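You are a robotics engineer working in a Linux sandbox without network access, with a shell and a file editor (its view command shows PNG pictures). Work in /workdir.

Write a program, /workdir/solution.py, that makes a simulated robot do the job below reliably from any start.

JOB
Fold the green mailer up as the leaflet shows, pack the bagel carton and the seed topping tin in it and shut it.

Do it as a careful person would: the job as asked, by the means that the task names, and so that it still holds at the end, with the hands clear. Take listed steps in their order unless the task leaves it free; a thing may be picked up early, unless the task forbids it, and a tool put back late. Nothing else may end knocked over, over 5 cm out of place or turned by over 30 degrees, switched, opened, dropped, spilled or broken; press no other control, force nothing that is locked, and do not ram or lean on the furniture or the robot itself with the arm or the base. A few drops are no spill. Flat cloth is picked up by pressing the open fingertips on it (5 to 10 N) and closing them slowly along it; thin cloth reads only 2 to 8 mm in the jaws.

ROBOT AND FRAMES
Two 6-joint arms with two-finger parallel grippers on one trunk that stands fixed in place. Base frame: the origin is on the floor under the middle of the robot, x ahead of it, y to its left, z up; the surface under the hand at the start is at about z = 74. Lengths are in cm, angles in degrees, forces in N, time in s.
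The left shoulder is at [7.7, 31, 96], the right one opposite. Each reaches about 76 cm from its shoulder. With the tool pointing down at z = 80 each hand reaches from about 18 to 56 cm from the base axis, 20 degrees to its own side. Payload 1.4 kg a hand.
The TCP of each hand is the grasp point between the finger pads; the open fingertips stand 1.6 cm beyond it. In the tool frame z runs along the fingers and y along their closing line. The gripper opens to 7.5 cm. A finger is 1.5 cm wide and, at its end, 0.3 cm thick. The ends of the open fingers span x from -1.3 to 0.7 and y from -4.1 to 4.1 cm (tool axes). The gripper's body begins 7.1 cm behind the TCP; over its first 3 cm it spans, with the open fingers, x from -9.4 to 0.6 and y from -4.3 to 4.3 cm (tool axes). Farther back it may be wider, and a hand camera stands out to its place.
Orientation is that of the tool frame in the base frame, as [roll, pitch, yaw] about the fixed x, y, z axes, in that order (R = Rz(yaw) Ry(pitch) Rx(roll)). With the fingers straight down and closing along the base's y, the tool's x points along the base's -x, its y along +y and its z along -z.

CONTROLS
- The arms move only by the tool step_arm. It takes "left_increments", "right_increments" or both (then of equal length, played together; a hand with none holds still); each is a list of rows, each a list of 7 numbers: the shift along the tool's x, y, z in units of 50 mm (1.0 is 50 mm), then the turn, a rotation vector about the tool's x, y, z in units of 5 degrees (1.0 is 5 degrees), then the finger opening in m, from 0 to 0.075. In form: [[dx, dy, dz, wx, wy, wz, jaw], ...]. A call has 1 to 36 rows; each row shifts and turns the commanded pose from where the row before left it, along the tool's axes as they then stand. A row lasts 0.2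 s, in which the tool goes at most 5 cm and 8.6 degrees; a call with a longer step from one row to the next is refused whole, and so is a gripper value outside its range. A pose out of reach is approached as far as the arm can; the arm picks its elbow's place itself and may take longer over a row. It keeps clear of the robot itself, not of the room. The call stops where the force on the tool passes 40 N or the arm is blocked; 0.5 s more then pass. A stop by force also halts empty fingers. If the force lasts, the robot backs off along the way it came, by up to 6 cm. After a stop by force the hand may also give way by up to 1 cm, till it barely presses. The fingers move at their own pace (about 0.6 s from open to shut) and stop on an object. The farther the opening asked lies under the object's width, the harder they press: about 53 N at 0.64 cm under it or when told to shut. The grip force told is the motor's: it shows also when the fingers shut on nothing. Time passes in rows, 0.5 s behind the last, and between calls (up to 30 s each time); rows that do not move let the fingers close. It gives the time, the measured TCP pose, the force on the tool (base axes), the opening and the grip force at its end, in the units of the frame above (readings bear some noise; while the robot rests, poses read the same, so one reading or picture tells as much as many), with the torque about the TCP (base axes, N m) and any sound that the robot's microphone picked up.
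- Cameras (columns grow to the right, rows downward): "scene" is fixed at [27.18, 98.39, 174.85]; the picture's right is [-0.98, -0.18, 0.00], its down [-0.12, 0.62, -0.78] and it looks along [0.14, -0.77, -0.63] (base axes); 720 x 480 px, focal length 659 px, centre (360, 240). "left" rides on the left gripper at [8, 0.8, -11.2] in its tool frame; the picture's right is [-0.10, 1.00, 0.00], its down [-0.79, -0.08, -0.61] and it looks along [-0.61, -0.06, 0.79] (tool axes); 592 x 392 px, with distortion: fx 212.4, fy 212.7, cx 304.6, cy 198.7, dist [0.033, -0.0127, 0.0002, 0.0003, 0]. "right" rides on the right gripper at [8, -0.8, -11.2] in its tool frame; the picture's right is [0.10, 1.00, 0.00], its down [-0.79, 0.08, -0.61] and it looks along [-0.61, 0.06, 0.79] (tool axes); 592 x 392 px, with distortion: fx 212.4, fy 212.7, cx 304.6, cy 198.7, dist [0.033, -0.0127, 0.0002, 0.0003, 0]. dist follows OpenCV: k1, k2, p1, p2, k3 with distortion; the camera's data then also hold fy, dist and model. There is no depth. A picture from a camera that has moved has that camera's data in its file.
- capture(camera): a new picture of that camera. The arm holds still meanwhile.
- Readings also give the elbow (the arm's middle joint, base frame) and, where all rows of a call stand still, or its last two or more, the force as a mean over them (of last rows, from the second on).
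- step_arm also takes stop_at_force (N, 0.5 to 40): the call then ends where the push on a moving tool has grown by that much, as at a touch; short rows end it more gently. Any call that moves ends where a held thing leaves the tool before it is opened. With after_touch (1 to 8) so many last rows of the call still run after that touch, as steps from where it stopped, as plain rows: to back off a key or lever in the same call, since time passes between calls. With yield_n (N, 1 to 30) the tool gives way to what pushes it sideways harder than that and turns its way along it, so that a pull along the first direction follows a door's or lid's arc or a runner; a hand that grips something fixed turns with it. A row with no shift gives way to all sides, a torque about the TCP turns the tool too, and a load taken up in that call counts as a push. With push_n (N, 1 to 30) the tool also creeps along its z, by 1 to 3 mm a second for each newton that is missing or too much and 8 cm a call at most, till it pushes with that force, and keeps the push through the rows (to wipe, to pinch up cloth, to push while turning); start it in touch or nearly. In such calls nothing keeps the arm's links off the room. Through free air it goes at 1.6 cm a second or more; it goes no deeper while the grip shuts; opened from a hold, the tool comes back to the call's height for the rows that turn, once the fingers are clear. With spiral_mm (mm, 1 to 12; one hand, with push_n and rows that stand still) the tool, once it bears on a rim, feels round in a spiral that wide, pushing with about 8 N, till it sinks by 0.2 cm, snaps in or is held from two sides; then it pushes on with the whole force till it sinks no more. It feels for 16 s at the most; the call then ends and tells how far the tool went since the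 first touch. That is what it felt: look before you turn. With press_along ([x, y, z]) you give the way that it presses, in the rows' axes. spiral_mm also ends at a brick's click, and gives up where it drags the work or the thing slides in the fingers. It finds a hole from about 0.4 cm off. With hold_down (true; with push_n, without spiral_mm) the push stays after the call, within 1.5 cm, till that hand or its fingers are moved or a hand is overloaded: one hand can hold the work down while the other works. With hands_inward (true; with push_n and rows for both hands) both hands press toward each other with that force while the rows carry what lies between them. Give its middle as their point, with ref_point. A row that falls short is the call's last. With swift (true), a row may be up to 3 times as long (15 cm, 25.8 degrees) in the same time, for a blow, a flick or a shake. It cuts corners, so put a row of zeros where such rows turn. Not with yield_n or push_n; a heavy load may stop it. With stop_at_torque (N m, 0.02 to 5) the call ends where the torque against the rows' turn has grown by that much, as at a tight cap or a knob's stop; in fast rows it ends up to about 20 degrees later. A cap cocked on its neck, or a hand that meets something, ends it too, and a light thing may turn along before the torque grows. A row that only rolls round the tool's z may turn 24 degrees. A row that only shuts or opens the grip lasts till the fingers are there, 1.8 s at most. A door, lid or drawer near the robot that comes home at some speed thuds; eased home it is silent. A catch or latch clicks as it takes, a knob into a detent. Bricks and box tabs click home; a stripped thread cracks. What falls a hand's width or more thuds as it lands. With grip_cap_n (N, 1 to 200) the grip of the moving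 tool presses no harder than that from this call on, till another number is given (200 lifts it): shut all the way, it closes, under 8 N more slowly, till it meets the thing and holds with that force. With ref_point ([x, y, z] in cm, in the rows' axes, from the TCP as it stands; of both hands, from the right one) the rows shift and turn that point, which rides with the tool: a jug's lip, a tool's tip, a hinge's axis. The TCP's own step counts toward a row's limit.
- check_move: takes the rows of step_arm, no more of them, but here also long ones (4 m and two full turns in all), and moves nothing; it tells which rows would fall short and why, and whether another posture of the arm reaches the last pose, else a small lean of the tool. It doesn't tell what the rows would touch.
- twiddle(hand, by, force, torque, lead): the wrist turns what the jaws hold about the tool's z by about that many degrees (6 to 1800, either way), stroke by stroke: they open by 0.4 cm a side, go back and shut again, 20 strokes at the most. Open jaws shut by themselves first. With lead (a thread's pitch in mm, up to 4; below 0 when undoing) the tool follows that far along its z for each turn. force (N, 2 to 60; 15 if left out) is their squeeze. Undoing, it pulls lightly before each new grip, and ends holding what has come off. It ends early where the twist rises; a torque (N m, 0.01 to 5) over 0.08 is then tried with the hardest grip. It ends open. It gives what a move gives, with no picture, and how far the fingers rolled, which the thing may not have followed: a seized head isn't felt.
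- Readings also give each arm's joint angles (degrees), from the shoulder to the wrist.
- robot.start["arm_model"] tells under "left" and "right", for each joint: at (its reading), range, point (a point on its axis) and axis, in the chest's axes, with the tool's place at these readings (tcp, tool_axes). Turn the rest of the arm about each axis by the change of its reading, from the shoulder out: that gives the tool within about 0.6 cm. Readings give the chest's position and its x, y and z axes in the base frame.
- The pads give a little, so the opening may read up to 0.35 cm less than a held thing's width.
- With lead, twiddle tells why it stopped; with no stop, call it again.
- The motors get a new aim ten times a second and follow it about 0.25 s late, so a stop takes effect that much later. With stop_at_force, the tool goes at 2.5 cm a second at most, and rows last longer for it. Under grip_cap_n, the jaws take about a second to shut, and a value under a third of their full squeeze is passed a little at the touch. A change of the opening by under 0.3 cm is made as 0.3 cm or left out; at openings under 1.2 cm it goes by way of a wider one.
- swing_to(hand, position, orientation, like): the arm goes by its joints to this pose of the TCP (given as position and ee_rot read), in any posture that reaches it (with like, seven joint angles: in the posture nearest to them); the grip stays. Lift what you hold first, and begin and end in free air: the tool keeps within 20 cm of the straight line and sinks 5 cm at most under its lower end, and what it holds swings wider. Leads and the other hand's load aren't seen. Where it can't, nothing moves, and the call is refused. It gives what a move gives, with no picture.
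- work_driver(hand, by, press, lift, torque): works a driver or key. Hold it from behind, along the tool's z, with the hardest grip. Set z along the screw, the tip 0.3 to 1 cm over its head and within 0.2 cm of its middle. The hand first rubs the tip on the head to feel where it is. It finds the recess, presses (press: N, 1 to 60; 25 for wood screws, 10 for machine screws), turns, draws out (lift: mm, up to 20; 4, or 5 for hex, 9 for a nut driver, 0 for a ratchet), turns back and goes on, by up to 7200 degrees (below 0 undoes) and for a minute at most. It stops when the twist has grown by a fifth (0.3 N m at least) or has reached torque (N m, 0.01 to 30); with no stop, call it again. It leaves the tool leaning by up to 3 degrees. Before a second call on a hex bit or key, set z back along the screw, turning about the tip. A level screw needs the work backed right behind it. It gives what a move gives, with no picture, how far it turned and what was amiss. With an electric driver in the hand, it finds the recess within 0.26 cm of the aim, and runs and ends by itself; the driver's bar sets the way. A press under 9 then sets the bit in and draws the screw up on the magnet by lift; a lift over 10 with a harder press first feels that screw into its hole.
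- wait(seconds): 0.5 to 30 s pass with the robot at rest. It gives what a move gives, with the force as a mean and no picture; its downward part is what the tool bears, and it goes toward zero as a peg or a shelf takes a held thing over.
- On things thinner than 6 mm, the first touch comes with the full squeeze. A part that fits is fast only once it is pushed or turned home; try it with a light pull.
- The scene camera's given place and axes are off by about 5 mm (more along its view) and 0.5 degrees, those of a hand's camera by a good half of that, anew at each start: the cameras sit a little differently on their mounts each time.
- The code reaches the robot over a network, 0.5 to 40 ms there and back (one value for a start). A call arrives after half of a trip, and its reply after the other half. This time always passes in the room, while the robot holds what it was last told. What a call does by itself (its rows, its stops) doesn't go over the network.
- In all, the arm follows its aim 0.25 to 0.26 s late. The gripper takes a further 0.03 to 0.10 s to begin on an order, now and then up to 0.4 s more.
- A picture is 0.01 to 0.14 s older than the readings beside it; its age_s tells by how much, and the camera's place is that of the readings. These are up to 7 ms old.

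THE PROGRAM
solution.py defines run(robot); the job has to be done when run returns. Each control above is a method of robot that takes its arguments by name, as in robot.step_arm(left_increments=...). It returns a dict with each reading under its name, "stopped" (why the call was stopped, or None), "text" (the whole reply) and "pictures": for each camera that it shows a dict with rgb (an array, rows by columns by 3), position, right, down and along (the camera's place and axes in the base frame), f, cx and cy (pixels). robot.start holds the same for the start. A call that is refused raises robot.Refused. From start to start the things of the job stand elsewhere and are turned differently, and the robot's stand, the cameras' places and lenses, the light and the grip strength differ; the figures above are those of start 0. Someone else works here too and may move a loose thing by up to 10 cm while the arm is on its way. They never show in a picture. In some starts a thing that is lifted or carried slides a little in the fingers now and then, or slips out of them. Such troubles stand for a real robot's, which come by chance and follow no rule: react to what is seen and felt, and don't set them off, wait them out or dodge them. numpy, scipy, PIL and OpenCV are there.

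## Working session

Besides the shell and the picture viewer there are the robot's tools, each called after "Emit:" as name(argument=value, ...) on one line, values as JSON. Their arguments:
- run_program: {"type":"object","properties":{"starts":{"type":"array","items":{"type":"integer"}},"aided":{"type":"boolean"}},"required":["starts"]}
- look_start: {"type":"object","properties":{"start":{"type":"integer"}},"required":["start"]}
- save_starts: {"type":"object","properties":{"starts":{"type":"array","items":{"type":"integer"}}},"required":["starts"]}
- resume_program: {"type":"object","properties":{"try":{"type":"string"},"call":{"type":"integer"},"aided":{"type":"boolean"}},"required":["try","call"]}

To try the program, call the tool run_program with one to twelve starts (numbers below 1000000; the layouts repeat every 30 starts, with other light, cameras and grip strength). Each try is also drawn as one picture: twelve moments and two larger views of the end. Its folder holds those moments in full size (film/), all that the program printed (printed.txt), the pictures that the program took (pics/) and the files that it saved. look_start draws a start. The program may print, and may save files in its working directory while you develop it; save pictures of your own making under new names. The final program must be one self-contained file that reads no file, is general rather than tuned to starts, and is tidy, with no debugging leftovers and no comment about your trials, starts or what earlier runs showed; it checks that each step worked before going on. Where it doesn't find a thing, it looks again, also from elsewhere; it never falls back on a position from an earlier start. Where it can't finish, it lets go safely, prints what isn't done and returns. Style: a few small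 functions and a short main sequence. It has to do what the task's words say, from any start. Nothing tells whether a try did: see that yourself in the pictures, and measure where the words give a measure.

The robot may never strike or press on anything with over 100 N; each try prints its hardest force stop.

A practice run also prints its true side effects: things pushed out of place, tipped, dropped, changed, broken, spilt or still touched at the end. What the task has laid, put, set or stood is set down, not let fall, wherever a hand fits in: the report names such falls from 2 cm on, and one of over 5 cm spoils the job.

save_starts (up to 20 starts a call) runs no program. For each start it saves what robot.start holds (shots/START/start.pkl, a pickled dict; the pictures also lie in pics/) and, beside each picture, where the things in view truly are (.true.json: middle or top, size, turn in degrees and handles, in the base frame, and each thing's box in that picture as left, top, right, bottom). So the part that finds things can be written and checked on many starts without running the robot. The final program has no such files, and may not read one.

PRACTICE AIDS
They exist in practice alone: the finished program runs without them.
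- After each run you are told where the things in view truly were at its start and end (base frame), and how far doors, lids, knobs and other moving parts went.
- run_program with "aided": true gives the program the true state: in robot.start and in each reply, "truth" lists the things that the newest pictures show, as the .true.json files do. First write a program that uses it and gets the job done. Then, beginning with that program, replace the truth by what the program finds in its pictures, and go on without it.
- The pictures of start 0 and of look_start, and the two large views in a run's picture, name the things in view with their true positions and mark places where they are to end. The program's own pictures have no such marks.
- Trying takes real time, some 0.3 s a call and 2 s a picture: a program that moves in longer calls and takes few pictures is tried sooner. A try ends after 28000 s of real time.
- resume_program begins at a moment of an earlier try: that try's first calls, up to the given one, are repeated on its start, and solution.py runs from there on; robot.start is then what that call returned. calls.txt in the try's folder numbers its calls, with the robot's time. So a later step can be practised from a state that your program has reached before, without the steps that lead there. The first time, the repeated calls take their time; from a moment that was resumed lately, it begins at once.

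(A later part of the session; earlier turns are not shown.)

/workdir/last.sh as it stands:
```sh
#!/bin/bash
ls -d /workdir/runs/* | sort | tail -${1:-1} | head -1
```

```bash
cd /workdir && tail -n +6 $(./last.sh)/log.txt | cut -c1-200 
```

```text
34  R(11.5 -8.9 3.6) e(-0.0 0.0 -0.1) F(-3 2 -1) j7.0 rfe=9  
35  R(10.4 -9.2 1.7) e(0.2 -0.3 -0.3) F(-0 1 -0) j1.4 rfe=45  
36  R(10.1 -6.9 4.1) e(-0.2 -0.3 0.4) F(-1 -5 2) j0.2 fw=42 rfe=58  
37  R(14.1 -6.9 6.0) e(-0.2 0.0 -0.1) F(-1 -1 -2) j3.0 fw=18 rfe=30  
38  R(5.0 -13.5 4.9) e(-0.0 -0.0 -0.1) F(6 -3 1) j0.0   
39  R(5.2 -13.7 2.0) e(0.2 0.0 -0.1) F(-0 3 1) j0.0   
40  R(4.9 -13.1 1.5) e(-0.1 0.2 -0.0) F(-0 -1 1) j0.0   
41  R(5.1 -12.8 0.9) e(0.1 0.0 0.0) F(1 -1 1) j0.0   
42  R(4.8 -11.9 0.8) e(-0.2 0.3 -0.1) F(-2 -1 -1) j0.0   
43  R(5.0 -11.8 1.0) e(0.0 0.0 -0.1) F(-4 0 -3) j0.0   
44  R(5.0 -11.7 1.0) e(0.0 -0.4 -0.2) F(-0 -2 -4) j0.0   
45  R(5.1 -11.6 1.4) e(0.0 -0.9 -0.4) F(-1 -4 -4) j0.0 fw=22  
46  R(5.2 -11.2 2.3) e(0.2 -1.5 -0.5) F(-1 -3 -5) j0.0 M(38.4 -1.9 -91 tilt1) fw=27 rfe=29  
47  R(5.6 -10.5 3.2) e(0.6 -2.0 -0.8) F(-2 -5 -6) j0.0 M(38.6 -2.1 -89 tilt2) bw=2 fw=32  
48  R(6.5 -9.5 3.5) e(1.5 -2.5 -1.2) F(4 -8 1) j0.0 M(39.2 -2.4 -86 tilt2) fw=35  
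```

```bash
cd /workdir && ls && wc -l src/*.py && cat src/a_head.py src/b_arm.py
```

```text
__pycache__
dry.py
film.py
kin.py
last.sh
lib0.py
mk.sh
offline.py
pics
runs
shots
solution.py
src
start0
t_body.py
t_cal.py
t_cal2.py
t_cal3.py
t_cal4.py
t_cal5.py
t_cal6.py
t_cal7.py
t_cal8.py
t_coll.py
t_d1.py
t_plan.py
tmp
tools.py
vis0.py
   48 src/a_head.py
  184 src/b_arm.py
  191 src/c_flat.py
   66 src/dev.py
  112 src/e_moves.py
   19 src/survey.py
    2 src/x0.py
   14 src/x1.py
   31 src/x2.py
  667 total
"""Folds a roll-end mailer from its flat blank, packs a carton and a tin in it and shuts it.

Lengths are in cm, angles in degrees.  Points on the mailer are (u, v, w): u to the right along
the front wall, v from the front wall to the back wall, w up, from the middle of its floor.
"""
import cv2
import numpy as np
from scipy.ndimage import map_coordinates
from scipy.spatial.transform import Rotation

TABLE = 74.0
X, Y, Z = np.eye(3)
RAD = np.pi / 180


class Trouble(Exception):
    """The job cannot go on."""


def unit(a):
    a = np.asarray(a, float)
    return a / (np.linalg.norm(a, axis=-1, keepdims=True) + 1e-12)


def turn(axis, degrees):
    x, y, z = unit(axis)
    k = np.array([[0, -z, y], [z, 0, -x], [-y, x, 0]])
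    return np.eye(3) + np.sin(degrees * RAD) * k + (1 - np.cos(degrees * RAD)) * k @ k


def rotation(vector):
    return turn(vector, np.linalg.norm(vector))


def rotvec(matrix):
    return cv2.Rodrigues(matrix)[0].ravel() / RAD


def frame(z, x):
    """Tool axes with the fingers along z and the camera side as near to x as can be."""
    z = unit(z)
    x = unit(x - z * (z @ x))
    return np.c_[x, np.cross(z, x), z]


def wrap(degrees):
    return (degrees + 180) % 360 - 180


# ---------------------------------------------------------------- arms

JOINTS = [0, 1, 3, 4, 5, 6]
FRICTION = np.array([0.4, 0.72, 0.55, 0.62, 0.55, 0.5])    # lag of each moving joint, degrees
BACKLASH = np.array([0.16, 0.04, 0, 0.04, 0.07, 0.09])    # the unread part of that lag
STIFFNESS = np.array([80, 80, 80, 10, 10, 10]) * RAD      # N m per degree
SAG = np.array([0, 0.05, 0.07, 0.36, 0.35, 0])            # unread give, degrees per N m
MASSES = np.array([1.2, 1.0, 0.45, 0.4, 0.7])
HOME = np.array([0, 28, 119, 31, 90, 0.0])                # posture in which the read position is right
USUAL_OFFSET = np.array([0, -0.6, -0.1, 0, 0, 0])
TIP = np.array([0.1, 0.0, 1.6])                           # end of the shut fingers, tool axes


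class Arm:
    """Kinematics of one arm, with the errors of its readings as far as they are known."""

    def __init__(self, side, start):
        model, chest = start["arm_model"][side], np.array(start["chest position"])
        self.side, self.sign = side, 1 if side == "right" else -1
        self.at = np.array(model["at"])[JOINTS]
        self.low, self.high = np.array(model["range"])[JOINTS].T + [[2.0], [-2.0]]
        self.points = np.array(model["point"])[JOINTS] + chest
        self.axes = unit(np.array(model["axis"])[JOINTS])
        self.tcp = np.array(model["tcp"]) + chest
        self.tool = Rotation.from_matrix(np.array(model["tool_axes"]).T).as_matrix()
        self.lead = np.zeros(6)
        self.correct(np.zeros(6))
        self.read(start)
        self.aim, self.command = self.q.copy(), self.reading
        self.jaw = min(start[side + "_grip_width"], 7.5)

    def chain(self, q):
        """Tool place and axes, and each joint's point and axis."""
        r, t, points, axes = np.eye(3), np.zeros(3), [], []
        for point, axis, angle in zip(self.points, self.axes, q - self.at):
            points.append(r @ point + t)
            axes.append(r @ axis)
            r = r @ turn(axis, angle)
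            t = points[-1] - r @ point
        return r @ self.tcp + t, r @ self.tool, np.array(points), np.array(axes)

    def error(self, q):
        """True joint angles less the read ones."""
        p, r, points, axes = self.chain(q)
        centres = np.vstack([(points[1:4] + points[2:5]) / 2, points[5], p + r @ [-4, 0, -8]])
        moment = np.cumsum((centres * MASSES[:, None])[::-1], 0)[::-1]
        lever = moment - np.cumsum(MASSES[::-1])[::-1, None] * points[1:]
        torque = -0.0981 * (lever[:, 1] * axes[1:, 0] - lever[:, 0] * axes[1:, 1])
        return self.offset + SAG * np.r_[0, torque]

    def correct(self, offset):
        self.offset = USUAL_OFFSET + offset
        self.shift = self.chain(HOME)[0] - self.chain(HOME + self.error(HOME))[0]

    def jacobian(self, q, point):
        """Shift of a point on the tool and turn of the tool for a degree of each joint."""
        _, _, points, axes = self.chain(q)
        return np.vstack([np.cross(axes, point - points).T * RAD, axes.T])

    def solve(self, p, r, q, bounded=True):
        """Joint angles near q that put the model's tool at a pose, and by how far they miss."""
        for _ in range(25):
            now, axes_now, points, axes = self.chain(q)
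            miss = np.r_[p - now, 0.25 * rotvec(r @ axes_now.T)]
            if np.linalg.norm(miss) < 0.005:
                break
            j = np.vstack([np.cross(axes, now - points).T * RAD, 0.25 * axes.T])
            step = j.T @ np.linalg.solve(j @ j.T + 1e-4 * np.eye(6), miss)
            q = q + step * min(1, 25 / np.abs(step).max())
            if bounded:
                q = np.clip(q, self.low, self.high)
        return q, np.linalg.norm(miss)

    def joints_for(self, tip, r, near):
        """Readings at which the fingertips truly are at a pose."""
        q, miss = self.solve(tip - r @ TIP - self.shift, r, near + self.offset)
        return np.clip(q - self.error(q - self.offset), self.low, self.high), miss

    def pose(self, q=None):
        """True place of the fingertips and true tool axes."""
        q = self.q if q is None else q
        p, r, _, _ = self.chain(q + self.error(q))
        return p + r @ TIP + self.shift, r

    def read(self, reply):
        r = Rotation.from_euler("xyz", reply[self.side + "_ee_rot"], degrees=True).as_matrix()
        self.reading = np.array(reply[self.side + "_position"]), r
        rough = np.array(reply[self.side + "_joint angles"])[JOINTS]
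        self.q = self.solve(*self.reading, rough, bounded=False)[0] - BACKLASH * np.sign(self.lead)
        self.force = np.array(reply[self.side + "_force"])
        self.width = reply[self.side + "_grip_width"]

    def facing(self, tip, pitch, roll=0):
        """Tool axes leaning out from the shoulder by pitch, the camera on the shoulder's side."""
        out = unit((tip - self.points[0]) * [1, 1, 0])
        return frame(out * np.sin(pitch * RAD) - Z * np.cos(pitch * RAD), -out - Z * 1e-3) @ turn(Z, roll)


class Hands:
    """Moves both arms along fingertip paths, making up for their friction and their errors."""

    def __init__(self, robot):
        self.robot = robot
        self.left, self.right = Arm("left", robot.start), Arm("right", robot.start)
        self.arms = self.left, self.right
        self.heard = ""

    def line(self, arm, waypoints, speed=4.0, spin=7.0):
        """Joint rows through waypoints (tip, axes[, jaw[, force]]), in straight lines."""
        q, jaw, rows = arm.aim, arm.jaw, []
        p0, r0 = arm.pose(q)
        for p, r, *rest in waypoints:
            jaw = jaw if not rest or rest[0] is None else rest[0]
            force = rest[1] if len(rest) > 1 else None
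            swing = rotvec(r @ r0.T)
            n = max(1, int(np.ceil(max(np.linalg.norm(p - p0) / speed, np.linalg.norm(swing) / spin) - 0.01)))
            for k in np.arange(1, n + 1) / n:
                q, miss = arm.joints_for(p0 + k * (p - p0), rotation(k * swing) @ r0, q)
                if miss > 0.3:
                    note(f"MISS {arm.side} {miss:.1f} at {p0 + k * (p - p0)} q {q}")
                rows.append((q, jaw, force))
            p0, r0 = p, r
        return rows

    def swing(self, arm, tip, r, jaw=None):
        """Joint rows straight through joint space to a pose."""
        goal, miss = arm.joints_for(tip, r, np.r_[arm.aim[0], 30, 90, 40, 90, 0])
        if miss > 0.3:
            note(f"MISS swing {arm.side} {miss:.1f} at {tip} q {goal}")
        n = int(np.abs(goal - arm.aim).max() / 5) + 1
        return [(arm.aim + (goal - arm.aim) * k / n, arm.jaw if jaw is None else jaw, None) for k in range(1, n + 1)]

    def play(self, plans, **options):
        """Runs joint rows {arm: [(q, jaw, force)]}; the shorter plan waits at its end."""
        poses = {}
        for arm, rows in plans.items():
            poses[arm], at = [], arm.q.copy()
            for q, jaw, force in rows:
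                moving = np.abs(q - at) > 0.08
                arm.lead = np.where(moving, np.sign(q - at) * FRICTION, arm.lead)
                at = np.where(moving, q, at)
                goal = q + arm.lead
                if force is not None:
                    goal = goal + np.asarray(force) @ arm.jacobian(q, arm.pose(q)[0])[:3] / RAD / 100 / STIFFNESS
                poses[arm].append((*arm.chain(np.clip(goal, arm.low - 1, arm.high + 1))[:2], jaw))
                arm.aim, arm.jaw = q, jaw
        self.send(poses, **options)

    def send(self, poses, **options):
        rows = {arm: [] for arm in poses}
        for i in range(max(map(len, poses.values()))):
            goals = {arm: path[min(i, len(path) - 1)] for arm, path in poses.items()}
            n = 1 + int(max(max(np.linalg.norm(p - arm.command[0]) / 4.8,
                                np.linalg.norm(rotvec(arm.command[1].T @ r)) / 8.3) for arm, (p, r, _) in goals.items()))
            for arm, (p, r, jaw) in goals.items():
                p0, r0 = arm.command
                spin = rotvec(r0.T @ r) / n
                for k in range(n):
                    shift = (r0 @ rotation(k * spin)).T @ (p - p0) / n
                    rows[arm].append([*map(float, shift / 5), *map(float, spin / 5), float(jaw) / 100])
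                arm.command = p, r
        for i in range(0, max(map(len, rows.values())), 36):
            reply = self.robot.step_arm(**{arm.side + "_increments": r[i:i + 36] for arm, r in rows.items()}, **options)
            for arm in self.arms:
                arm.read(reply)
            self.heard += reply["text"]
            trace(self, reply, list(poses))
            if reply["stopped"] or "out of reach" in reply["text"]:
                for arm in self.arms:
                    arm.command, arm.aim = arm.reading, arm.q.copy()
                raise Trouble("stopped")

    def go(self, arm, *waypoints, **pace):
        self.play({arm: self.line(arm, waypoints, **pace)})

    def settle(self, *arms, within=0.15):
        """Repeats the last aim until the fingertips are there."""
        for _ in range(3):
            off = [a for a in arms if np.linalg.norm(a.pose()[0] - a.pose(a.aim)[0]) > within]
            if not off:
                break
            self.play({a: [(a.aim, a.jaw, None)] for a in off})
```

```bash
cd /workdir && cat src/e_moves.py src/dev.py src/x0.py src/x1.py src/survey.py
```

```text
# ---------------------------------------------------------------- moves in the mailer's frame

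FRONT, BACK, SIDE, EAR, WALL = -5.65, 5.66, 9.32, 9.0, 6.3


def polar(radius, degrees):
    return radius * np.cos(degrees * RAD), radius * np.sin(degrees * RAD)


def raised(v, degrees):
    """The turn of the front or back wall about its crease."""
    return np.array([0, v, CARD / 2]), turn(X, np.sign(v) * degrees)


class Bench:
    """Fingertip moves in the mailer's frame, with u toward the moving arm's own side."""

    def __init__(self, hands, eyes, pose):
        self.hands, self.eyes, self.pose = hands, eyes, np.array(pose, float)

    def way(self, arm, at, lean=0, pitch=0, roll=0, jaw=0, finger=0, force=None, fold=None):
        """A waypoint.  The fingers point to the middle by lean and to the back by pitch; roll turns
        the camera from the front to the arm's side; finger 1 or -1 puts that one fingertip there;
        fold (a point and a turn) carries all this along with a panel."""
        origin, axes = place_of(self.pose)
        axes = axes * [arm.sign, 1, 1]
        r = turn(Y, lean) @ turn(X, pitch) @ turn(Z, roll) @ frame(-Z, -Y)
        tip = np.array(at, float) - finger * jaw / 2 * r[:, 1]
        if fold:
            tip, r = fold[0] + fold[1] @ (tip - fold[0]), fold[1] @ r
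        return origin + axes @ tip, axes @ r * [1, arm.sign, 1], jaw, None if force is None else axes @ force

    def rows(self, arm, points, speed=4.0, **style):
        """Joint rows through points, each (u, v, w) or (u, v, w, {changes of style from here on})."""
        ways = []
        for point in points:
            style.update(*point[3:])
            ways.append(self.way(arm, point[:3], **style))
        return self.hands.line(arm, ways, speed)

    def go(self, arm, *points, grip=None, **style):
        if len(points) > 1 and 'go' in DEV: return DEV['go'](arm, *points, grip=grip, **style)  # dev
        self.hands.play({arm: self.rows(arm, points, **style)}, **({"grip_cap_n": grip} if grip else {}))

    def press(self, arm, u, v, force=20, jaw=7, **style):
        """Holds the card down with both fingertips."""
        self.go(arm, (u, v, 3), (u, v, 1), (u, v, 0.1), *[(u, v, CARD, dict(force=-k * force * Z)) for k in (0.3, 0.6, 1)],
                jaw=jaw, **style)

    def rise(self, arm, by=6):
        p, r = arm.pose()
        self.hands.go(arm, (p, r), (p + Z, r), (p + by * Z, r))


class Flap:
    """A panel that lies flat: a point on its hinge, the way it points (X or -Y) and its length."""

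    def __init__(self, u, v, out, length, gap=0.8, **style):
        self.hinge, self.out, self.length, self.gap = np.array([u, v, 0.0]), out, length, gap
        self.tilt, self.style = ("lean", dict(finger=-1)) if out[0] else ("pitch", dict(finger=1, roll=90))
        self.style.update(style)

    def at(self, angle, beyond=0, up=0, push=0, down=0, tilt=None, **style):
        ray = self.out * np.cos(angle * RAD) + Z * np.sin(angle * RAD)
        changes = dict(force=-push * ray - down * Z, **style, **({} if tilt is None else {self.tilt: tilt}))
        return (*(self.hinge + (self.length + beyond) * ray + up * Z), changes)


def peel(bench, arm, flap):
    """Lifts a flat panel by friction on its edge, far enough for it to stay ajar."""
    at = flap.at
    bench.go(arm, at(0, 1.2, 3, tilt=10), at(0, 1.0, 1), at(0, 0.9, 0.4), at(0, 0.8), at(0, 0.7, down=2), at(0, 0.3, push=1, down=2),
             at(0, push=2, down=2), at(0, push=4, down=2), at(0, push=4, down=1), jaw=7, **flap.style)
    bench.go(arm, at(2, push=4, tilt=10), at(7, push=4), at(15, push=4, tilt=6), at(25, push=4, tilt=0), at(35, push=3, tilt=-5),
             at(42, push=3, tilt=-8), at(42, 1.0), at(30, 2.0, tilt=5), jaw=7, **flap.style)


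def slip_under(flap, tilt, **style):
    at = flap.at
    low = flap.gap / 2
    return (at(15, 2, tilt=tilt, **style), at(0, 1.3, low + 0.6), at(0, 0.8, low), at(0, 0.2, low), at(1, -0.2, low),
            at(8, -0.6, low / 2), at(20, -1.0))


def crease(bench, arm, flap, tilt, to=171):
    """Gets under a panel that is ajar and presses it right over, so that it springs back to upright."""
    at = flap.at
    bench.go(arm, *slip_under(flap, tilt), *[at(angle, -1.4) for angle in (35, 55, 75, 95, 115, 135, 155)],
             at(to - 6, -1.4, 0.2), at(to, -1.4, 0.2), at(to, -1.4, 0.1), **flap.style)
    bench.go(arm, at(150, -1.4, tilt=tilt), at(120, -1.2), at(90, -0.8), at(70, 0), at(70, 3), **flap.style)


def lift_by_ear(bench, arm, ear):
    """Takes hold of the front wall's ear, which is ajar, and lifts the wall until it stays ajar too."""
    at, style = ear.at, dict(ear.style, pitch=5)
    bench.go(arm, *slip_under(ear, 32, jaw=3), at(35, -1.8), at(58, -2.4), at(58, -2.6, jaw=1.5), at(58, -2.6, jaw=0),
             at(58, -2.6), at(58, -2.6), grip=15, **style)
    bench.go(arm, *[at(58, -2.6, tilt=32, fold=raised(FRONT, angle)) for angle in (10, 20, 30, 40, 46, 46)], **style)
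    bench.go(arm, at(58, -2.6, tilt=32, fold=raised(FRONT, 30)), at(50, -2.6, fold=raised(FRONT, 20)), at(45, -2.6, jaw=3, finger=0),
             at(45, -2.6), at(45, 2.5), grip=200, **style)


def crease_front_ear(bench, arm):
    """Sweeps the ear of the standing front wall round and pinches it flat against the wall."""
    def at(angle, radius=3.3, w=2.8, **style):
        u, v = polar(radius, angle)
        return EAR + u, FRONT + v, w, style
    style = dict(lean=35, pitch=-5, roll=90, jaw=7.5, finger=-1)
    bench.go(arm, at(-50, w=9), at(-45), *[at(angle) for angle in range(-20, 141, 20)], **style)
    bench.go(arm, at(150, jaw=5), at(160, jaw=3), at(170, jaw=1.5), at(174, jaw=0.8), at(174), at(174), **style)
    bench.go(arm, at(160, jaw=3), at(130, jaw=6), at(90), at(60), at(60, w=9), **style)


import pickle, time, os, io, copy
np.set_printoptions(precision=2, suppress=True, linewidth=250)
LOG = open('log.txt', 'w')
DEV = dict(n=0, truth={}, origin=None, views=[], dyn=[], states={}, bench=None, slow=False, fresh=set(), last='')
def note(*a): print(*a, file=LOG, flush=True)
def digest(reply):
    if 'truth' not in reply: return ''
    o = []
    for t in reply['truth']:
        DEV['truth'][t['name']] = t
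        if t['name'] == 'green mailer':
            o.insert(0, 'M(%.1f %.1f %.0f%s)' % (*t['centre'][:2], t['yaw'], ' tilt%d' % t['tilt'] if t['tilt'] else ''))
        elif abs(t.get('now', 0)) > 1.4: o.append(''.join(w[0] for w in t['name'].split()[2:]) + '=%.0f' % t['now'])
    o = o[:1] + sorted(o[1:]); s = ' '.join(x for x in o if x not in DEV['fresh']); DEV['fresh'] = set(o)
    return s
def local(p):
    pose = DEV['origin'] if DEV['bench'] is None else DEV['bench'].pose
    if pose is None: return p
    o, r = place_of(pose); return (p - o) @ r
def fmt(a, d=1): return '(' + ' '.join('%.*f' % (d, x) for x in a) + ')'
def snapshot():
    b = DEV['bench']
    if b is not None and b.eyes is not None and hasattr(b.eyes, 'errors'):
        DEV['states'][DEV['n']] = copy.deepcopy(dict(arms=[a.__dict__ for a in b.hands.arms], errors=b.eyes.errors,
                                                     bench={k: v for k, v in b.__dict__.items() if k not in ('hands', 'eyes')}))
def trace(hands, reply, arms):
    DEV['n'] += 1
    s = ''
    for a in arms:
        p = a.pose()[0]; e = local(p) - local(a.pose(a.aim)[0])
        s += f" {a.side[0].upper()}{fmt(local(p))} e{fmt(e)} F{fmt(local(a.force) - local(0 * X), 0)} j{a.width:.1f}"
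    extra = [l for l in reply['text'].split('\n') if not l.startswith(('time_s', 'left_', 'right_', 'chest', 'left joints', 'right joints', 'stops so far', 'stopped'))]
    note(DEV['n'], s, digest(reply), reply['stopped'] or '', extra or '')
    snapshot()
def keep(view):
    DEV['n'] += 1
    DEV['views'].append(dict(n=DEV['n'], name=view.name, picture=view.picture, place=view.place, axes=view.axes, truth=dict(DEV['truth'])))
    snapshot()
def true_pose():
    m = DEV['truth']['green mailer']; return np.array([*m['centre'][:2], m['yaw']])
def restore(robot, run, n):
    """bench as it was after call n of a run"""
    if isinstance(n, str):
        data = pickle.load(open(f'/workdir/runs/{run}/{n}.pkl', 'rb')); data['bench'] = dict(pose=data['rest'][0]); n = data['n']
    else: data = pickle.load(open(f'/workdir/runs/{run}/dev.pkl', 'rb'))['states'][n]
    hands = Hands.__new__(Hands); hands.robot = robot; hands.heard = ''; arms = []
    for d in data['arms']:
        a = Arm.__new__(Arm); a.__dict__.update(d); arms.append(a)
    hands.left, hands.right = hands.arms = tuple(arms)
    eyes = Eyes(hands); eyes.errors = data['errors']; DEV['n'] = n; note(digest(robot.start))
    b = DEV['bench'] = Bench(hands, eyes, data['bench']['pose']); b.__dict__.update(data['bench']); snapshot()
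    return b
def finish():
    pickle.dump(dict(views=DEV['views'], states=DEV['states']), open('dev.pkl', 'wb'))
def ang(n): return DEV['truth'].get('green mailer ' + n, {}).get('now')
def fin(arm, finger):
    p, r = arm.pose(); return local(p + finger * arm.width / 2 * r[:, 1] * arm.sign)
def slow(b, on=True):
    def go(arm, *points, **style):
        for p in points:
            Bench.go(b, arm, p, **style); style.update(*p[3:])
    if on: DEV['go'] = go
    else: DEV.pop('go', None)
def sync(b): b.pose = true_pose()
def main(robot): steps(restore(robot, *FROM))
def dry(b): return hasattr(b.hands, 'log')
FROM = '018_start1', 'front'
def steps(b):
    hands = b.hands; L, R = hands.arms
    b.go(L, (5.5, 6, 2), (5.5, 8, 3), lean=32, roll=90, jaw=7); b.press(L, 5.5, 8, 15, lean=32, roll=90)
    ear = Flap(EAR, -8.9, X, 4.95)
    b.go(R, (16, -8, 10), lean=10, jaw=7, finger=-1); b.eyes.take('right')
    for _ in range(4):
        peel(b, R, ear)
        if ang('right front ear') > 8: break
    lift_by_ear(b, R, ear)
    front = Flap(5, FRONT, -Y, WALL, 1.8, lean=18)
    b.go(R, (12, -13.5, 7), (5, -13.5, 5), lean=18, pitch=10, roll=90)
    slow(b); at = front.at
    b.go(R, *slip_under(front, 14), *[at(angle, -1.4) for angle in (35, 55, 75)], **front.style)
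def survey(hands, eyes):
    hands.play({a: hands.swing(a, np.array([22, -a.sign * 42, 92.]), a.facing(np.array([22, -a.sign * 42, 92.]), 10), 0) for a in hands.arms})
    views = [eyes.take('scene')]
    pose, score = spot_blank(views); note('spot', pose, score)
    c = place_of(pose)[0]
    for dx, dy, up, pitch, roll in [(-8, 22, 14, 25, 0), (4, 24, 10, 10, 60), (0, 16, 12, 35, -50), (-10, 16, 8, 15, 10)]:
        plans = {}
        for a in hands.arms:
            p = c + [dx, -a.sign * dy, up]
            plans[a] = hands.swing(a, p, a.facing(p, pitch, roll * a.sign))
        hands.play(plans)
        views += [eyes.take(a.side) for a in hands.arms]
    return eyes.calibrate(views, pose)
def run(robot):
    digest(robot.start)
    try: main(robot)
    except Trouble as e: note('TROUBLE', e)
    finally: finish()
def lean(d, deg, x): return frame(unit(d) * np.sin(deg * RAD) - Z * np.cos(deg * RAD), x)
```

```bash
cd /workdir && cat src/c_flat.py dry.py film.py mk.sh last.sh tools.py
```

```text
# ---------------------------------------------------------------- the blank

CARD = 0.3
HALF = [(0, -10.9), (0.75, -11.2), (1.05, -11.95), (9.0, -11.95), (9.0, -11.7), (11.8, -11.55), (14.25, -10.25),
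        (14.25, -6.4), (13.9, -5.9), (15.63, -5.75), (15.63, -5.4), (22.45, -5.1), (22.45, 5.1), (15.63, 5.4),
        (15.63, 5.75), (13.9, 5.9), (14.25, 6.4), (14.25, 10.25), (11.8, 11.55), (9.0, 11.75), (8.4, 12.2),
        (9.5, 12.55), (10.7, 13.2), (11.8, 14.2), (12.8, 15.5), (13.65, 17.0), (13.65, 20.25), (8.22, 22.25),
        (8.22, 22.93), (7.8, 22.93), (7.8, 26.6), (7.65, 27.37), (7.21, 28.01), (6.57, 28.45), (5.8, 28.6)]
OUTLINE = np.array(HALF + [(-u, v) for u, v in HALF[:0:-1]])


def along_edges(polygon, step=0.5):
    """Points on a counter-clockwise polygon's longer sides, and the outward normals there."""
    points, normals = [], []
    for a, b in zip(polygon, np.roll(polygon, -1, 0)):
        length = np.linalg.norm(b - a)
        if length > 0.9:
            n, d = max(1, int((length - 0.5) / step)), (b - a) / length
            for k in range(n):
                points.append([*(a + d * (0.25 + (k + 0.5) / n * (length - 0.5))), 0])
                normals.append([d[1], -d[0], 0])
    return np.array(points), np.array(normals)


RIM, RIM_NORMALS = along_edges(OUTLINE)


class View:
    """A picture with its camera; the camera's pose follows the calibration."""

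    def __init__(self, name, picture, arm):
        self.name, self.picture, self.arm = name, picture, arm
        self.given = np.array(picture["position"]), np.array([picture[k] for k in ("right", "down", "along")]).T
        self.place, self.axes = self.given
        smooth = cv2.GaussianBlur(picture["rgb"].astype(np.float32), (0, 0), 0.7)
        self.rgb, self.red = smooth, smooth[..., 0].copy()
        self.green = (smooth @ np.float32([-0.6, 1, -0.4])) / (smooth.sum(-1) + 30)
        if arm:
            p, r = arm.reading
            self.q, self.given = arm.q.copy(), (r.T @ (self.place - p) - TIP, r.T @ self.axes)

    def correct(self, errors):
        """Places the camera by the shift and turn of its mount; gives how all the errors move it."""
        place, axes = self.given[0] + errors[-6:-3], rotation(errors[-3:]) @ self.given[1]
        if not self.arm:
            self.place, self.axes = place, axes
            return np.eye(6)
        arm = self.arm
        tip, r = arm.pose(self.q)
        self.place, self.axes = tip + r @ place, r @ axes
        joints = arm.jacobian(self.q + arm.offset, self.place - arm.shift)
        joints[:3] -= arm.jacobian(HOME, arm.chain(HOME)[0])[:3]
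        return np.hstack([joints, np.kron(np.eye(2), r)])

    def project(self, points):
        d, c = (points - self.place) @ self.axes, self.picture
        xy = d[..., :2] / np.maximum(d[..., 2:], 1e-3)
        if "dist" in c:
            r2 = np.minimum((xy ** 2).sum(-1, keepdims=True), 3.2)
            xy = xy * (1 + c["dist"][0] * r2 + c["dist"][1] * r2 ** 2)
        return xy * [c["f"], c.get("fy", c["f"])] + [c["cx"] - 0.5, c["cy"] - 0.5]

    def sample(self, image, pixels):
        return map_coordinates(image, [pixels[..., 1], pixels[..., 0]], order=1, cval=np.nan)

    def find_edges(self, pixels, normals, reach):
        """How far along each normal green card gives way to something lighter, NaN where nowhere."""
        s = np.arange(-reach - 4, reach + 4.01, 0.5)
        line = pixels[:, None] + s[:, None] * normals[:, None]
        green, red = self.sample(self.green, line), self.sample(self.red, line)
        rise = red[:, 10:-6] - red[:, 6:-10]
        fits = (green[:, :-16] > 0.055) & (green[:, 16:] < 0.04) & (red[:, 16:] > 1.5 * red[:, :-16])
        score = np.nan_to_num(np.where(fits, rise / (red[:, 16:] + 1), 0)) * (1 - 0.3 * np.abs(s[8:-8]) / reach)
        i, best = np.arange(len(pixels)), score.argmax(1)
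        j = best.clip(1, score.shape[1] - 2)
        a, b, c = rise[i, j - 1], rise[i, j], rise[i, j + 1]
        found = s[8:-8][j] + 0.5 * np.clip(0.5 * (a - c) / np.minimum(a - 2 * b + c, -1e-6), -1, 1)
        return np.where((score[i, best] > 0.12) & (j == best), found, np.nan)


def place_of(pose):
    """Origin and axes of the mailer's frame for (x, y, yaw)."""
    return np.array([pose[0], pose[1], TABLE]), turn(Z, pose[2])


def spot_blank(views):
    """Rough (x, y, yaw) of the flat blank: its outline matched to a plan view of the table."""
    xs, ys = np.arange(-15, 110, 1.0), np.arange(-80, 80, 1.0)
    grid = np.stack([*np.meshgrid(xs, ys), np.full((len(ys), len(xs)), TABLE)], -1)
    vote = 0
    for view in views:
        pixels = view.project(grid)
        green, red = view.sample(view.green, pixels), view.sample(view.red, pixels)
        vote = vote + (green > 0.055) * 1.0 - ((green < 0.03) & (red > 80)) * 1.0
    best = (-np.inf,)
    for yaw in range(-180, 180, 4):
        shape = np.zeros((71, 71), np.float32)
        corners = (OUTLINE @ turn(Z, yaw)[:2, :2].T + 35) * 16
        cv2.fillPoly(shape, [corners.round().astype(np.int32)], 1.0, shift=4)
        shape = 2 * shape - cv2.dilate(shape, np.ones((5, 5)))
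        match = cv2.matchTemplate(np.clip(vote, -1, 1).astype(np.float32), shape, cv2.TM_CCORR)
        row, column = np.unravel_index(match.argmax(), match.shape)
        best = max(best, (match.max(), xs[column + 35], ys[row + 35], yaw))
    return np.array(best[1:]), best[0]


def rim_equations(view, pose, reach):
    """Edge misses of the flat blank in a view, and how the camera's shift and turn change them."""
    origin, axes = place_of(pose)
    points, normals = origin + RIM @ axes.T, RIM_NORMALS @ axes.T
    points[:, 2] += CARD * (((view.place - points) * normals).sum(1) < 0)
    pixels = view.project(points)
    slope = np.stack([view.project(points + 0.01 * e) - pixels for e in np.eye(3)], 1) / 0.01
    tangent = np.einsum("ni,nij->nj", np.cross(Z, normals), slope)
    across = unit(tangent[:, ::-1] * [1, -1])
    across *= np.sign(np.einsum("ni,nij,nj->n", normals, slope, across))[:, None]
    miss = view.find_edges(pixels, across, reach)
    seen = np.isfinite(miss)
    pull = np.einsum("nij,nj->ni", slope, across)[seen]
    return miss[seen], -np.hstack([pull, np.cross(points[seen] - view.place, pull) * RAD])


class Eyes:
    """Takes pictures and keeps the errors of the arms and cameras, measured on the flat blank."""

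    SLOTS = {"left": slice(0, 12), "right": slice(12, 24), "scene": slice(24, 30)}
    SPREAD = np.array([0.5, 0.5, 0.5, 3, 2, 3, 0.3, 0.3, 0.3, 0.35, 0.35, 0.35] * 2 + [0.6] * 3 + [0.5] * 3)
    PLAY = {"scene": np.array([0.03] * 3 + [0.02] * 3), "hand": np.array([0.06] * 3 + [0.13] * 3)}

    def __init__(self, hands):
        self.hands, self.errors, self.records = hands, np.zeros(30), []

    def take(self, name):
        picture = self.hands.robot.capture(camera=name)["pictures"][name]
        view = View(name, picture, getattr(self.hands, name, None))
        view.correct(self.errors[self.SLOTS[name]])
        keep(view)
        return view

    def lock_on(self, view, pose, spread):
        """Moves the view's camera until the blank's outline fits; gives the fit's weight, or None."""
        total, prior = np.zeros(6), np.diag(1 / np.repeat(spread, 3) ** 2)
        for reach in (30, 20, 12, 8, 4, 3, 3):
            miss, slope = rim_equations(view, pose, reach)
            if len(miss) < 40:
                return None
            step, scale = np.zeros(6), reach / 5
            for _ in range(4):
                weight = 1 / (scale ** 2 + (miss - slope @ step) ** 2)
                normal = slope.T @ (slope * weight[:, None])
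                step = np.linalg.solve(normal + prior, slope.T @ (weight * miss) - prior @ total)
            total += step
            view.place, view.axes = view.place + step[:3], rotation(step[3:]) @ view.axes
        return normal / 3 if np.median(np.abs(miss - slope @ step)) < 0.5 else None

    def calibrate(self, views, pose):
        """Fits the errors and the flat blank's pose to these views and to all earlier ones."""
        group = []
        for view in views:
            weight = self.lock_on(view, pose, (1.5, 3.0))
            if weight is not None:
                origin, axes = place_of(pose)
                noise = np.linalg.inv(weight + 1e-6 * np.eye(6)) + np.diag(self.PLAY["hand" if view.arm else "scene"] ** 2)
                group.append((view, axes.T @ (view.place - origin), axes.T @ view.axes, np.linalg.inv(noise)))
        if not group:
            return None
        self.records.append((np.array(pose, float), group))
        for _ in range(4):
            size = 30 + 3 * len(self.records)
            normal = np.diag(np.r_[1 / self.SPREAD ** 2, np.full(size - 30, 1e-3)])
            right = np.r_[-self.errors / self.SPREAD ** 2, np.zeros(size - 30)]
            for i, (at, records) in enumerate(self.records):
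                origin, axes = place_of(at)
                for view, place, tilt, weight in records:
                    slope = np.zeros((6, size))
                    slope[:, self.SLOTS[view.name]] = view.correct(self.errors[self.SLOTS[view.name]])
                    slope[:, 30 + 3 * i:33 + 3 * i] = -np.c_[np.eye(6)[:, :2], np.r_[np.cross(Z, axes @ place) * RAD, Z]]
                    miss = np.r_[origin + axes @ place - view.place, rotvec(axes @ tilt @ view.axes.T)]
                    weight = weight / (1 + miss @ weight @ miss / 40)
                    normal += slope.T @ weight @ slope
                    right += slope.T @ weight @ miss
            step = np.linalg.solve(normal, right)
            self.errors += step[:30]
            for i, (at, _) in enumerate(self.records):
                at += step[30 + 3 * i:33 + 3 * i]
            for arm in self.hands.arms:
                arm.correct(self.errors[self.SLOTS[arm.side]][:6])
        note(f"calibrated on {len(group)}/{len(views)}", self.records[-1][0], self.errors)
        return self.records[-1][0].copy()

from offline import *
ZC=np.load('/workdir/tmp/coll.npy')
def spheres(a,q):
    p,r,P,A=a.chain(q); r=r*[1,a.sign,1]; z=ZC; T=z[12:].reshape(-1,4)
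    d=P[3]-P[2]; n=np.cross(d/np.linalg.norm(d),A[3])
    c=[P[2]+d*k+n*(z[4]+z[5]*k) for k in (0.3,0.5,0.65,0.8,0.9)]+[P[3],(P[3]+P[4])/2,P[4],P[4]+A[4]*z[7]]
    return np.vstack([c,p+T[:,:3]@r.T]),np.r_[[z[0]]*5,z[1],z[2],z[3],z[6],T[:,3]]
NAMES=['fore']*5+['j4','j45','j5','j5b']+['fing']*2+['body']*4+['mot']*2+['cam']*2+['body']*4
def guard(L,ql,R,qr):
    (a,ra),(b,rb)=spheres(L,ql),spheres(R,qr)
    d=np.linalg.norm(a[:,None]-b,axis=-1)-ra[:,None]-rb; i,j=np.unravel_index(d.argmin(),d.shape)
    return d.min(),NAMES[i]+'/'+NAMES[j]
from scipy.spatial import cKDTree
import functools
def hexa(A,B,n=(9,3,8)):
    A,B=np.array(A,float),np.array(B,float); o=[]
    for t in np.linspace(0,1,n[2]):
        Q=A+(B-A)*t
        for a in np.linspace(0,1,n[0]):
            for c in np.linspace(0,1,n[1]): o.append((Q[0]*(1-a)+Q[1]*a)*(1-c)+(Q[3]*(1-a)+Q[2]*a)*c)
    return np.array(o)
def rect(x0,x1,y0,y1,z): return [[x0,y0,z],[x1,y0,z],[x1,y1,z],[x0,y1,z]]
@functools.lru_cache(None)
def cloud(j):
    o=[]
    for s in (-1,1):
        B=rect(-9.4,0.6,s*j/2,s*(j/2+2.2),-5)
        o+=[hexa(rect(-.8,.7,s*j/2,s*(j/2+.3),1.6),B),hexa(B,rect(-9.4,0.6,s*j/2,s*(j/2+2.2),-6.8),(9,3,3))]
    o+=[hexa(rect(-9.4,.6,-4.5,4.5,-7),rect(-9.4,.6,-4.5,4.5,-8.6),(9,8,2)),hexa(rect(7,10.5,-2,2,-9.5),rect(7,10.5,-2,2,-13.5),(4,4,4))]
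    o+=[np.array([[-4.4+3*np.cos(t),3*np.sin(t),z] for t in np.arange(0,6.28,.4) for z in np.arange(-9,-19,-1.2)]+[[x,0,-12.3] for x in range(-1,8)])]
    return np.vstack(o)
def hand(a,q,j):
    p,r=a.pose(q); return p+(cloud(round(float(j),1))-[0.1,0,1.6])@r.T
def touch(L,ql,jl,R,qr,jr):
    a,b=hand(L,ql,jl),hand(R,qr,jr); d=cKDTree(a).query(b)[0].min()
    for pts,(c,r) in ((a,spheres(R,qr)),(b,spheres(L,ql))):
        d=min(d,(np.linalg.norm(pts[:,None]-c[:9],axis=-1)-np.minimum(r[:9],4.6)).min())
    return d
def clearance(L,ql,R,qr): return guard(L,ql,R,qr)
BODY=np.array([[x,y,z] for x in (-9.4,-4.4,.6) for y in (-4.3,4.3) for z in (-7.1,-10)]+[[10,y,z] for y in (-2,2) for z in (-9.5,-13)]+[[-4.4+3.5*np.cos(t),3.5*np.sin(t),z] for t in np.arange(6) for z in (-13,-17,-21)])
def make(*parts,start=1,pose=(38,0,-90)):
    g=load(*parts); H=g['Hands']
    class Dry(H):
        log=[]; quiet=False
        def play(s,plans,**o):
            n=max(map(len,plans.values())); best=(99,''); phys=99; lid=99; low=99; lim=99; trunk=99; path=[]
            for i in range(n):
                for a,rows in plans.items():
                    a.aim,a.jaw,f=rows[min(i,len(rows)-1)]; a.q=a.aim.copy(); a.width=a.jaw
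                    a.cmd=a.q+(0 if f is None else np.asarray(f)@a.jacobian(a.q,a.pose()[0])[:3]/g['RAD']/100/g['STIFFNESS'])
                    p,r=a.pose(); pts=hand(a,a.q,a.jaw); low=min(low,pts[(pts-p)@r[:,2]<-4][:,2].min()-74); path.append(pts)
                    l=g['local'](pts); l=l[(abs(l[:,0])<14)&(l[:,2]>6.8)&(l[:,2]<23.2)]
                    if len(l): lid=min(lid,5.5-l[:,1].max())
                    for q in (a.q,a.cmd): c,rr=spheres(a,q); trunk=min(trunk,(c[5:,0]-rr[5:]).min()-9,(152-q[2])/2)
                    lim=min(lim,np.minimum(a.cmd-a.low,a.high-a.cmd).min())
                phys=min(phys,touch(s.left,s.left.q,s.left.jaw,s.right,s.right.q,s.right.jaw))
                best=min(best,clearance(s.left,s.left.q,s.right,s.right.q),*[clearance(s.left,x,s.right,y) for x in (s.left.q,s.left.cmd) for y in (s.right.q,s.right.cmd)])
            s.log.append((best[0],low,lim,path))
            if not s.quiet:
                print('%2d rows'%n,' '.join(a.side[0].upper()+g['fmt'](g['local'](a.pose()[0]))+g['fmt'](a.q,0) for a in plans),'| guard %.1f %s phys %.1f low %.1f lim %.0f trunk %.0f lid %.1f'%(*best,phys,low,lim,trunk,lid))
    h=Dry(Fake(pickle.load(open(f'/workdir/shots/{start}/start.pkl','rb'))))
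    for a in h.arms: a.cmd=a.q.copy()
    g['DEV']['origin']=np.array(pose,float)
    return g,h,g['Bench'](h,None,pose)
def pair(b,l,r):
    """clearance and joint margins for two static (point, style) poses"""
    L,R=b.hands.arms; qs=[];ms=[]
    for a,(pt,st) in ((L,l),(R,r)):
        w=b.way(a,pt,**st); q,m=a.joints_for(w[0],w[1],np.array([30,30,90,40,90,0.])); qs.append(q); ms.append(m)
    return 'guard %.1f %s phys %.1f miss %.1f'%(*clearance(L,qs[0],R,qs[1]),touch(L,qs[0],l[1].get('jaw',0),R,qs[1],r[1].get('jaw',0)),max(ms))

if __name__=='__main__':
    import sys
    pose=[float(x) for x in sys.argv[2].split(',')] if len(sys.argv)>2 else (39,0,-90)
    g,h,b=make(*sys.argv[1].split(','),pose=pose)
    class E:
        def take(s,n): pass
    b.eyes=E(); g['sync']=lambda b:None
    h.quiet=True
    for a in h.arms: b.go(a,(22,-5,14),lean=10,pitch=10,roll=30)
    h.quiet=False
    g['steps'](b)
import sys,subprocess
from tools import *
# film.py run first last [scale] : crops of the scene film round the mailer
run=sys.argv[1] if sys.argv[1]!='-' else subprocess.getoutput('./last.sh'); f=sorted(glob.glob(run+'/film/*.png'))[int(sys.argv[2]):int(sys.argv[3])]
st=int(run.split('start')[1]); import os
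pic=start_of(st%30)['pictures']['scene']; c=proj(pic,np.array([40,0,80.])); d=np.linalg.norm(pic['position']-[40,0,80]); h=int(pic['f']*32/d)
im=cv2.imread(f[0]); k=im.shape[1]/720
crop=[int(k*x) for x in (max(0,c[0]-h),max(0,c[1]-h),c[0]+h,c[1]+h*0.8)]
montage([ (255*(cv2.imread(p)/255.)**0.7).astype(np.uint8) for p in f],4 if len(f)>6 else 3,'tmp/m.png',(380 if len(f)>6 else 480)/(2*h*k),[os.path.basename(p) for p in f],crop)
#!/bin/bash
cd /workdir/src; cat a_head.py b_arm.py c_flat.py dev.py "$@" > ../solution.py; python3 -m py_compile ../solution.py
#!/bin/bash
ls -d /workdir/runs/* | sort | tail -${1:-1} | head -1
import numpy as np, cv2, json, glob, pickle
def montage(paths, cols, out, scale=1.0, labels=None, crop=None):
    ims=[]
    for i,p in enumerate(paths):
        im=cv2.imread(p) if isinstance(p,str) else p.copy()
        if crop: im=im[crop[1]:crop[3],crop[0]:crop[2]]
        if scale!=1: im=cv2.resize(im,None,fx=scale,fy=scale,interpolation=cv2.INTER_AREA if scale<1 else cv2.INTER_CUBIC)
        im=np.ascontiguousarray(im)
        if labels: cv2.putText(im,str(labels[i]),(4,16),0,0.55,(0,255,255),2)
        ims.append(im)
    h=max(i.shape[0] for i in ims); w=max(i.shape[1] for i in ims)
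    rows=(len(ims)+cols-1)//cols
    M=np.zeros((rows*h,cols*w,3),np.uint8)
    for i,im in enumerate(ims):
        r,c=divmod(i,cols); M[r*h:r*h+im.shape[0],c*w:c*w+im.shape[1]]=im
    cv2.imwrite(out,M)
def truth_of(i):
    T={}
    for c in ['scene','left','right']:
        for t in json.load(open(f'/workdir/shots/{i}/pics/000_{c}.true.json'))['things']: T[t['name']]=t
    return T
def start_of(i): return pickle.load(open(f'/workdir/shots/{i}/start.pkl','rb'))
def loadpic(p):
    d=json.load(open(p[:-4]+'.json'))
    d={k:(np.array(v) if isinstance(v,list) else v) for k,v in d.items()}
    d['rgb']=cv2.imread(p)[:,:,::-1].copy(); return d
def proj(pic,P):
    d=P-pic['position']; z=d@pic['along']; x=d@pic['right']/z; y=d@pic['down']/z
    if 'dist' in pic:
        k1,k2,p1,p2,k3=pic['dist']; r=x*x+y*y; g=1+k1*r+k2*r*r+k3*r**3
        x,y=x*g+2*p1*x*y+p2*(r+2*x*x),y*g+p1*(r+2*y*y)+2*p2*x*y
    return np.stack([pic['cx']+pic['f']*x,pic['cy']+pic.get('fy',pic['f'])*y],-1)
```

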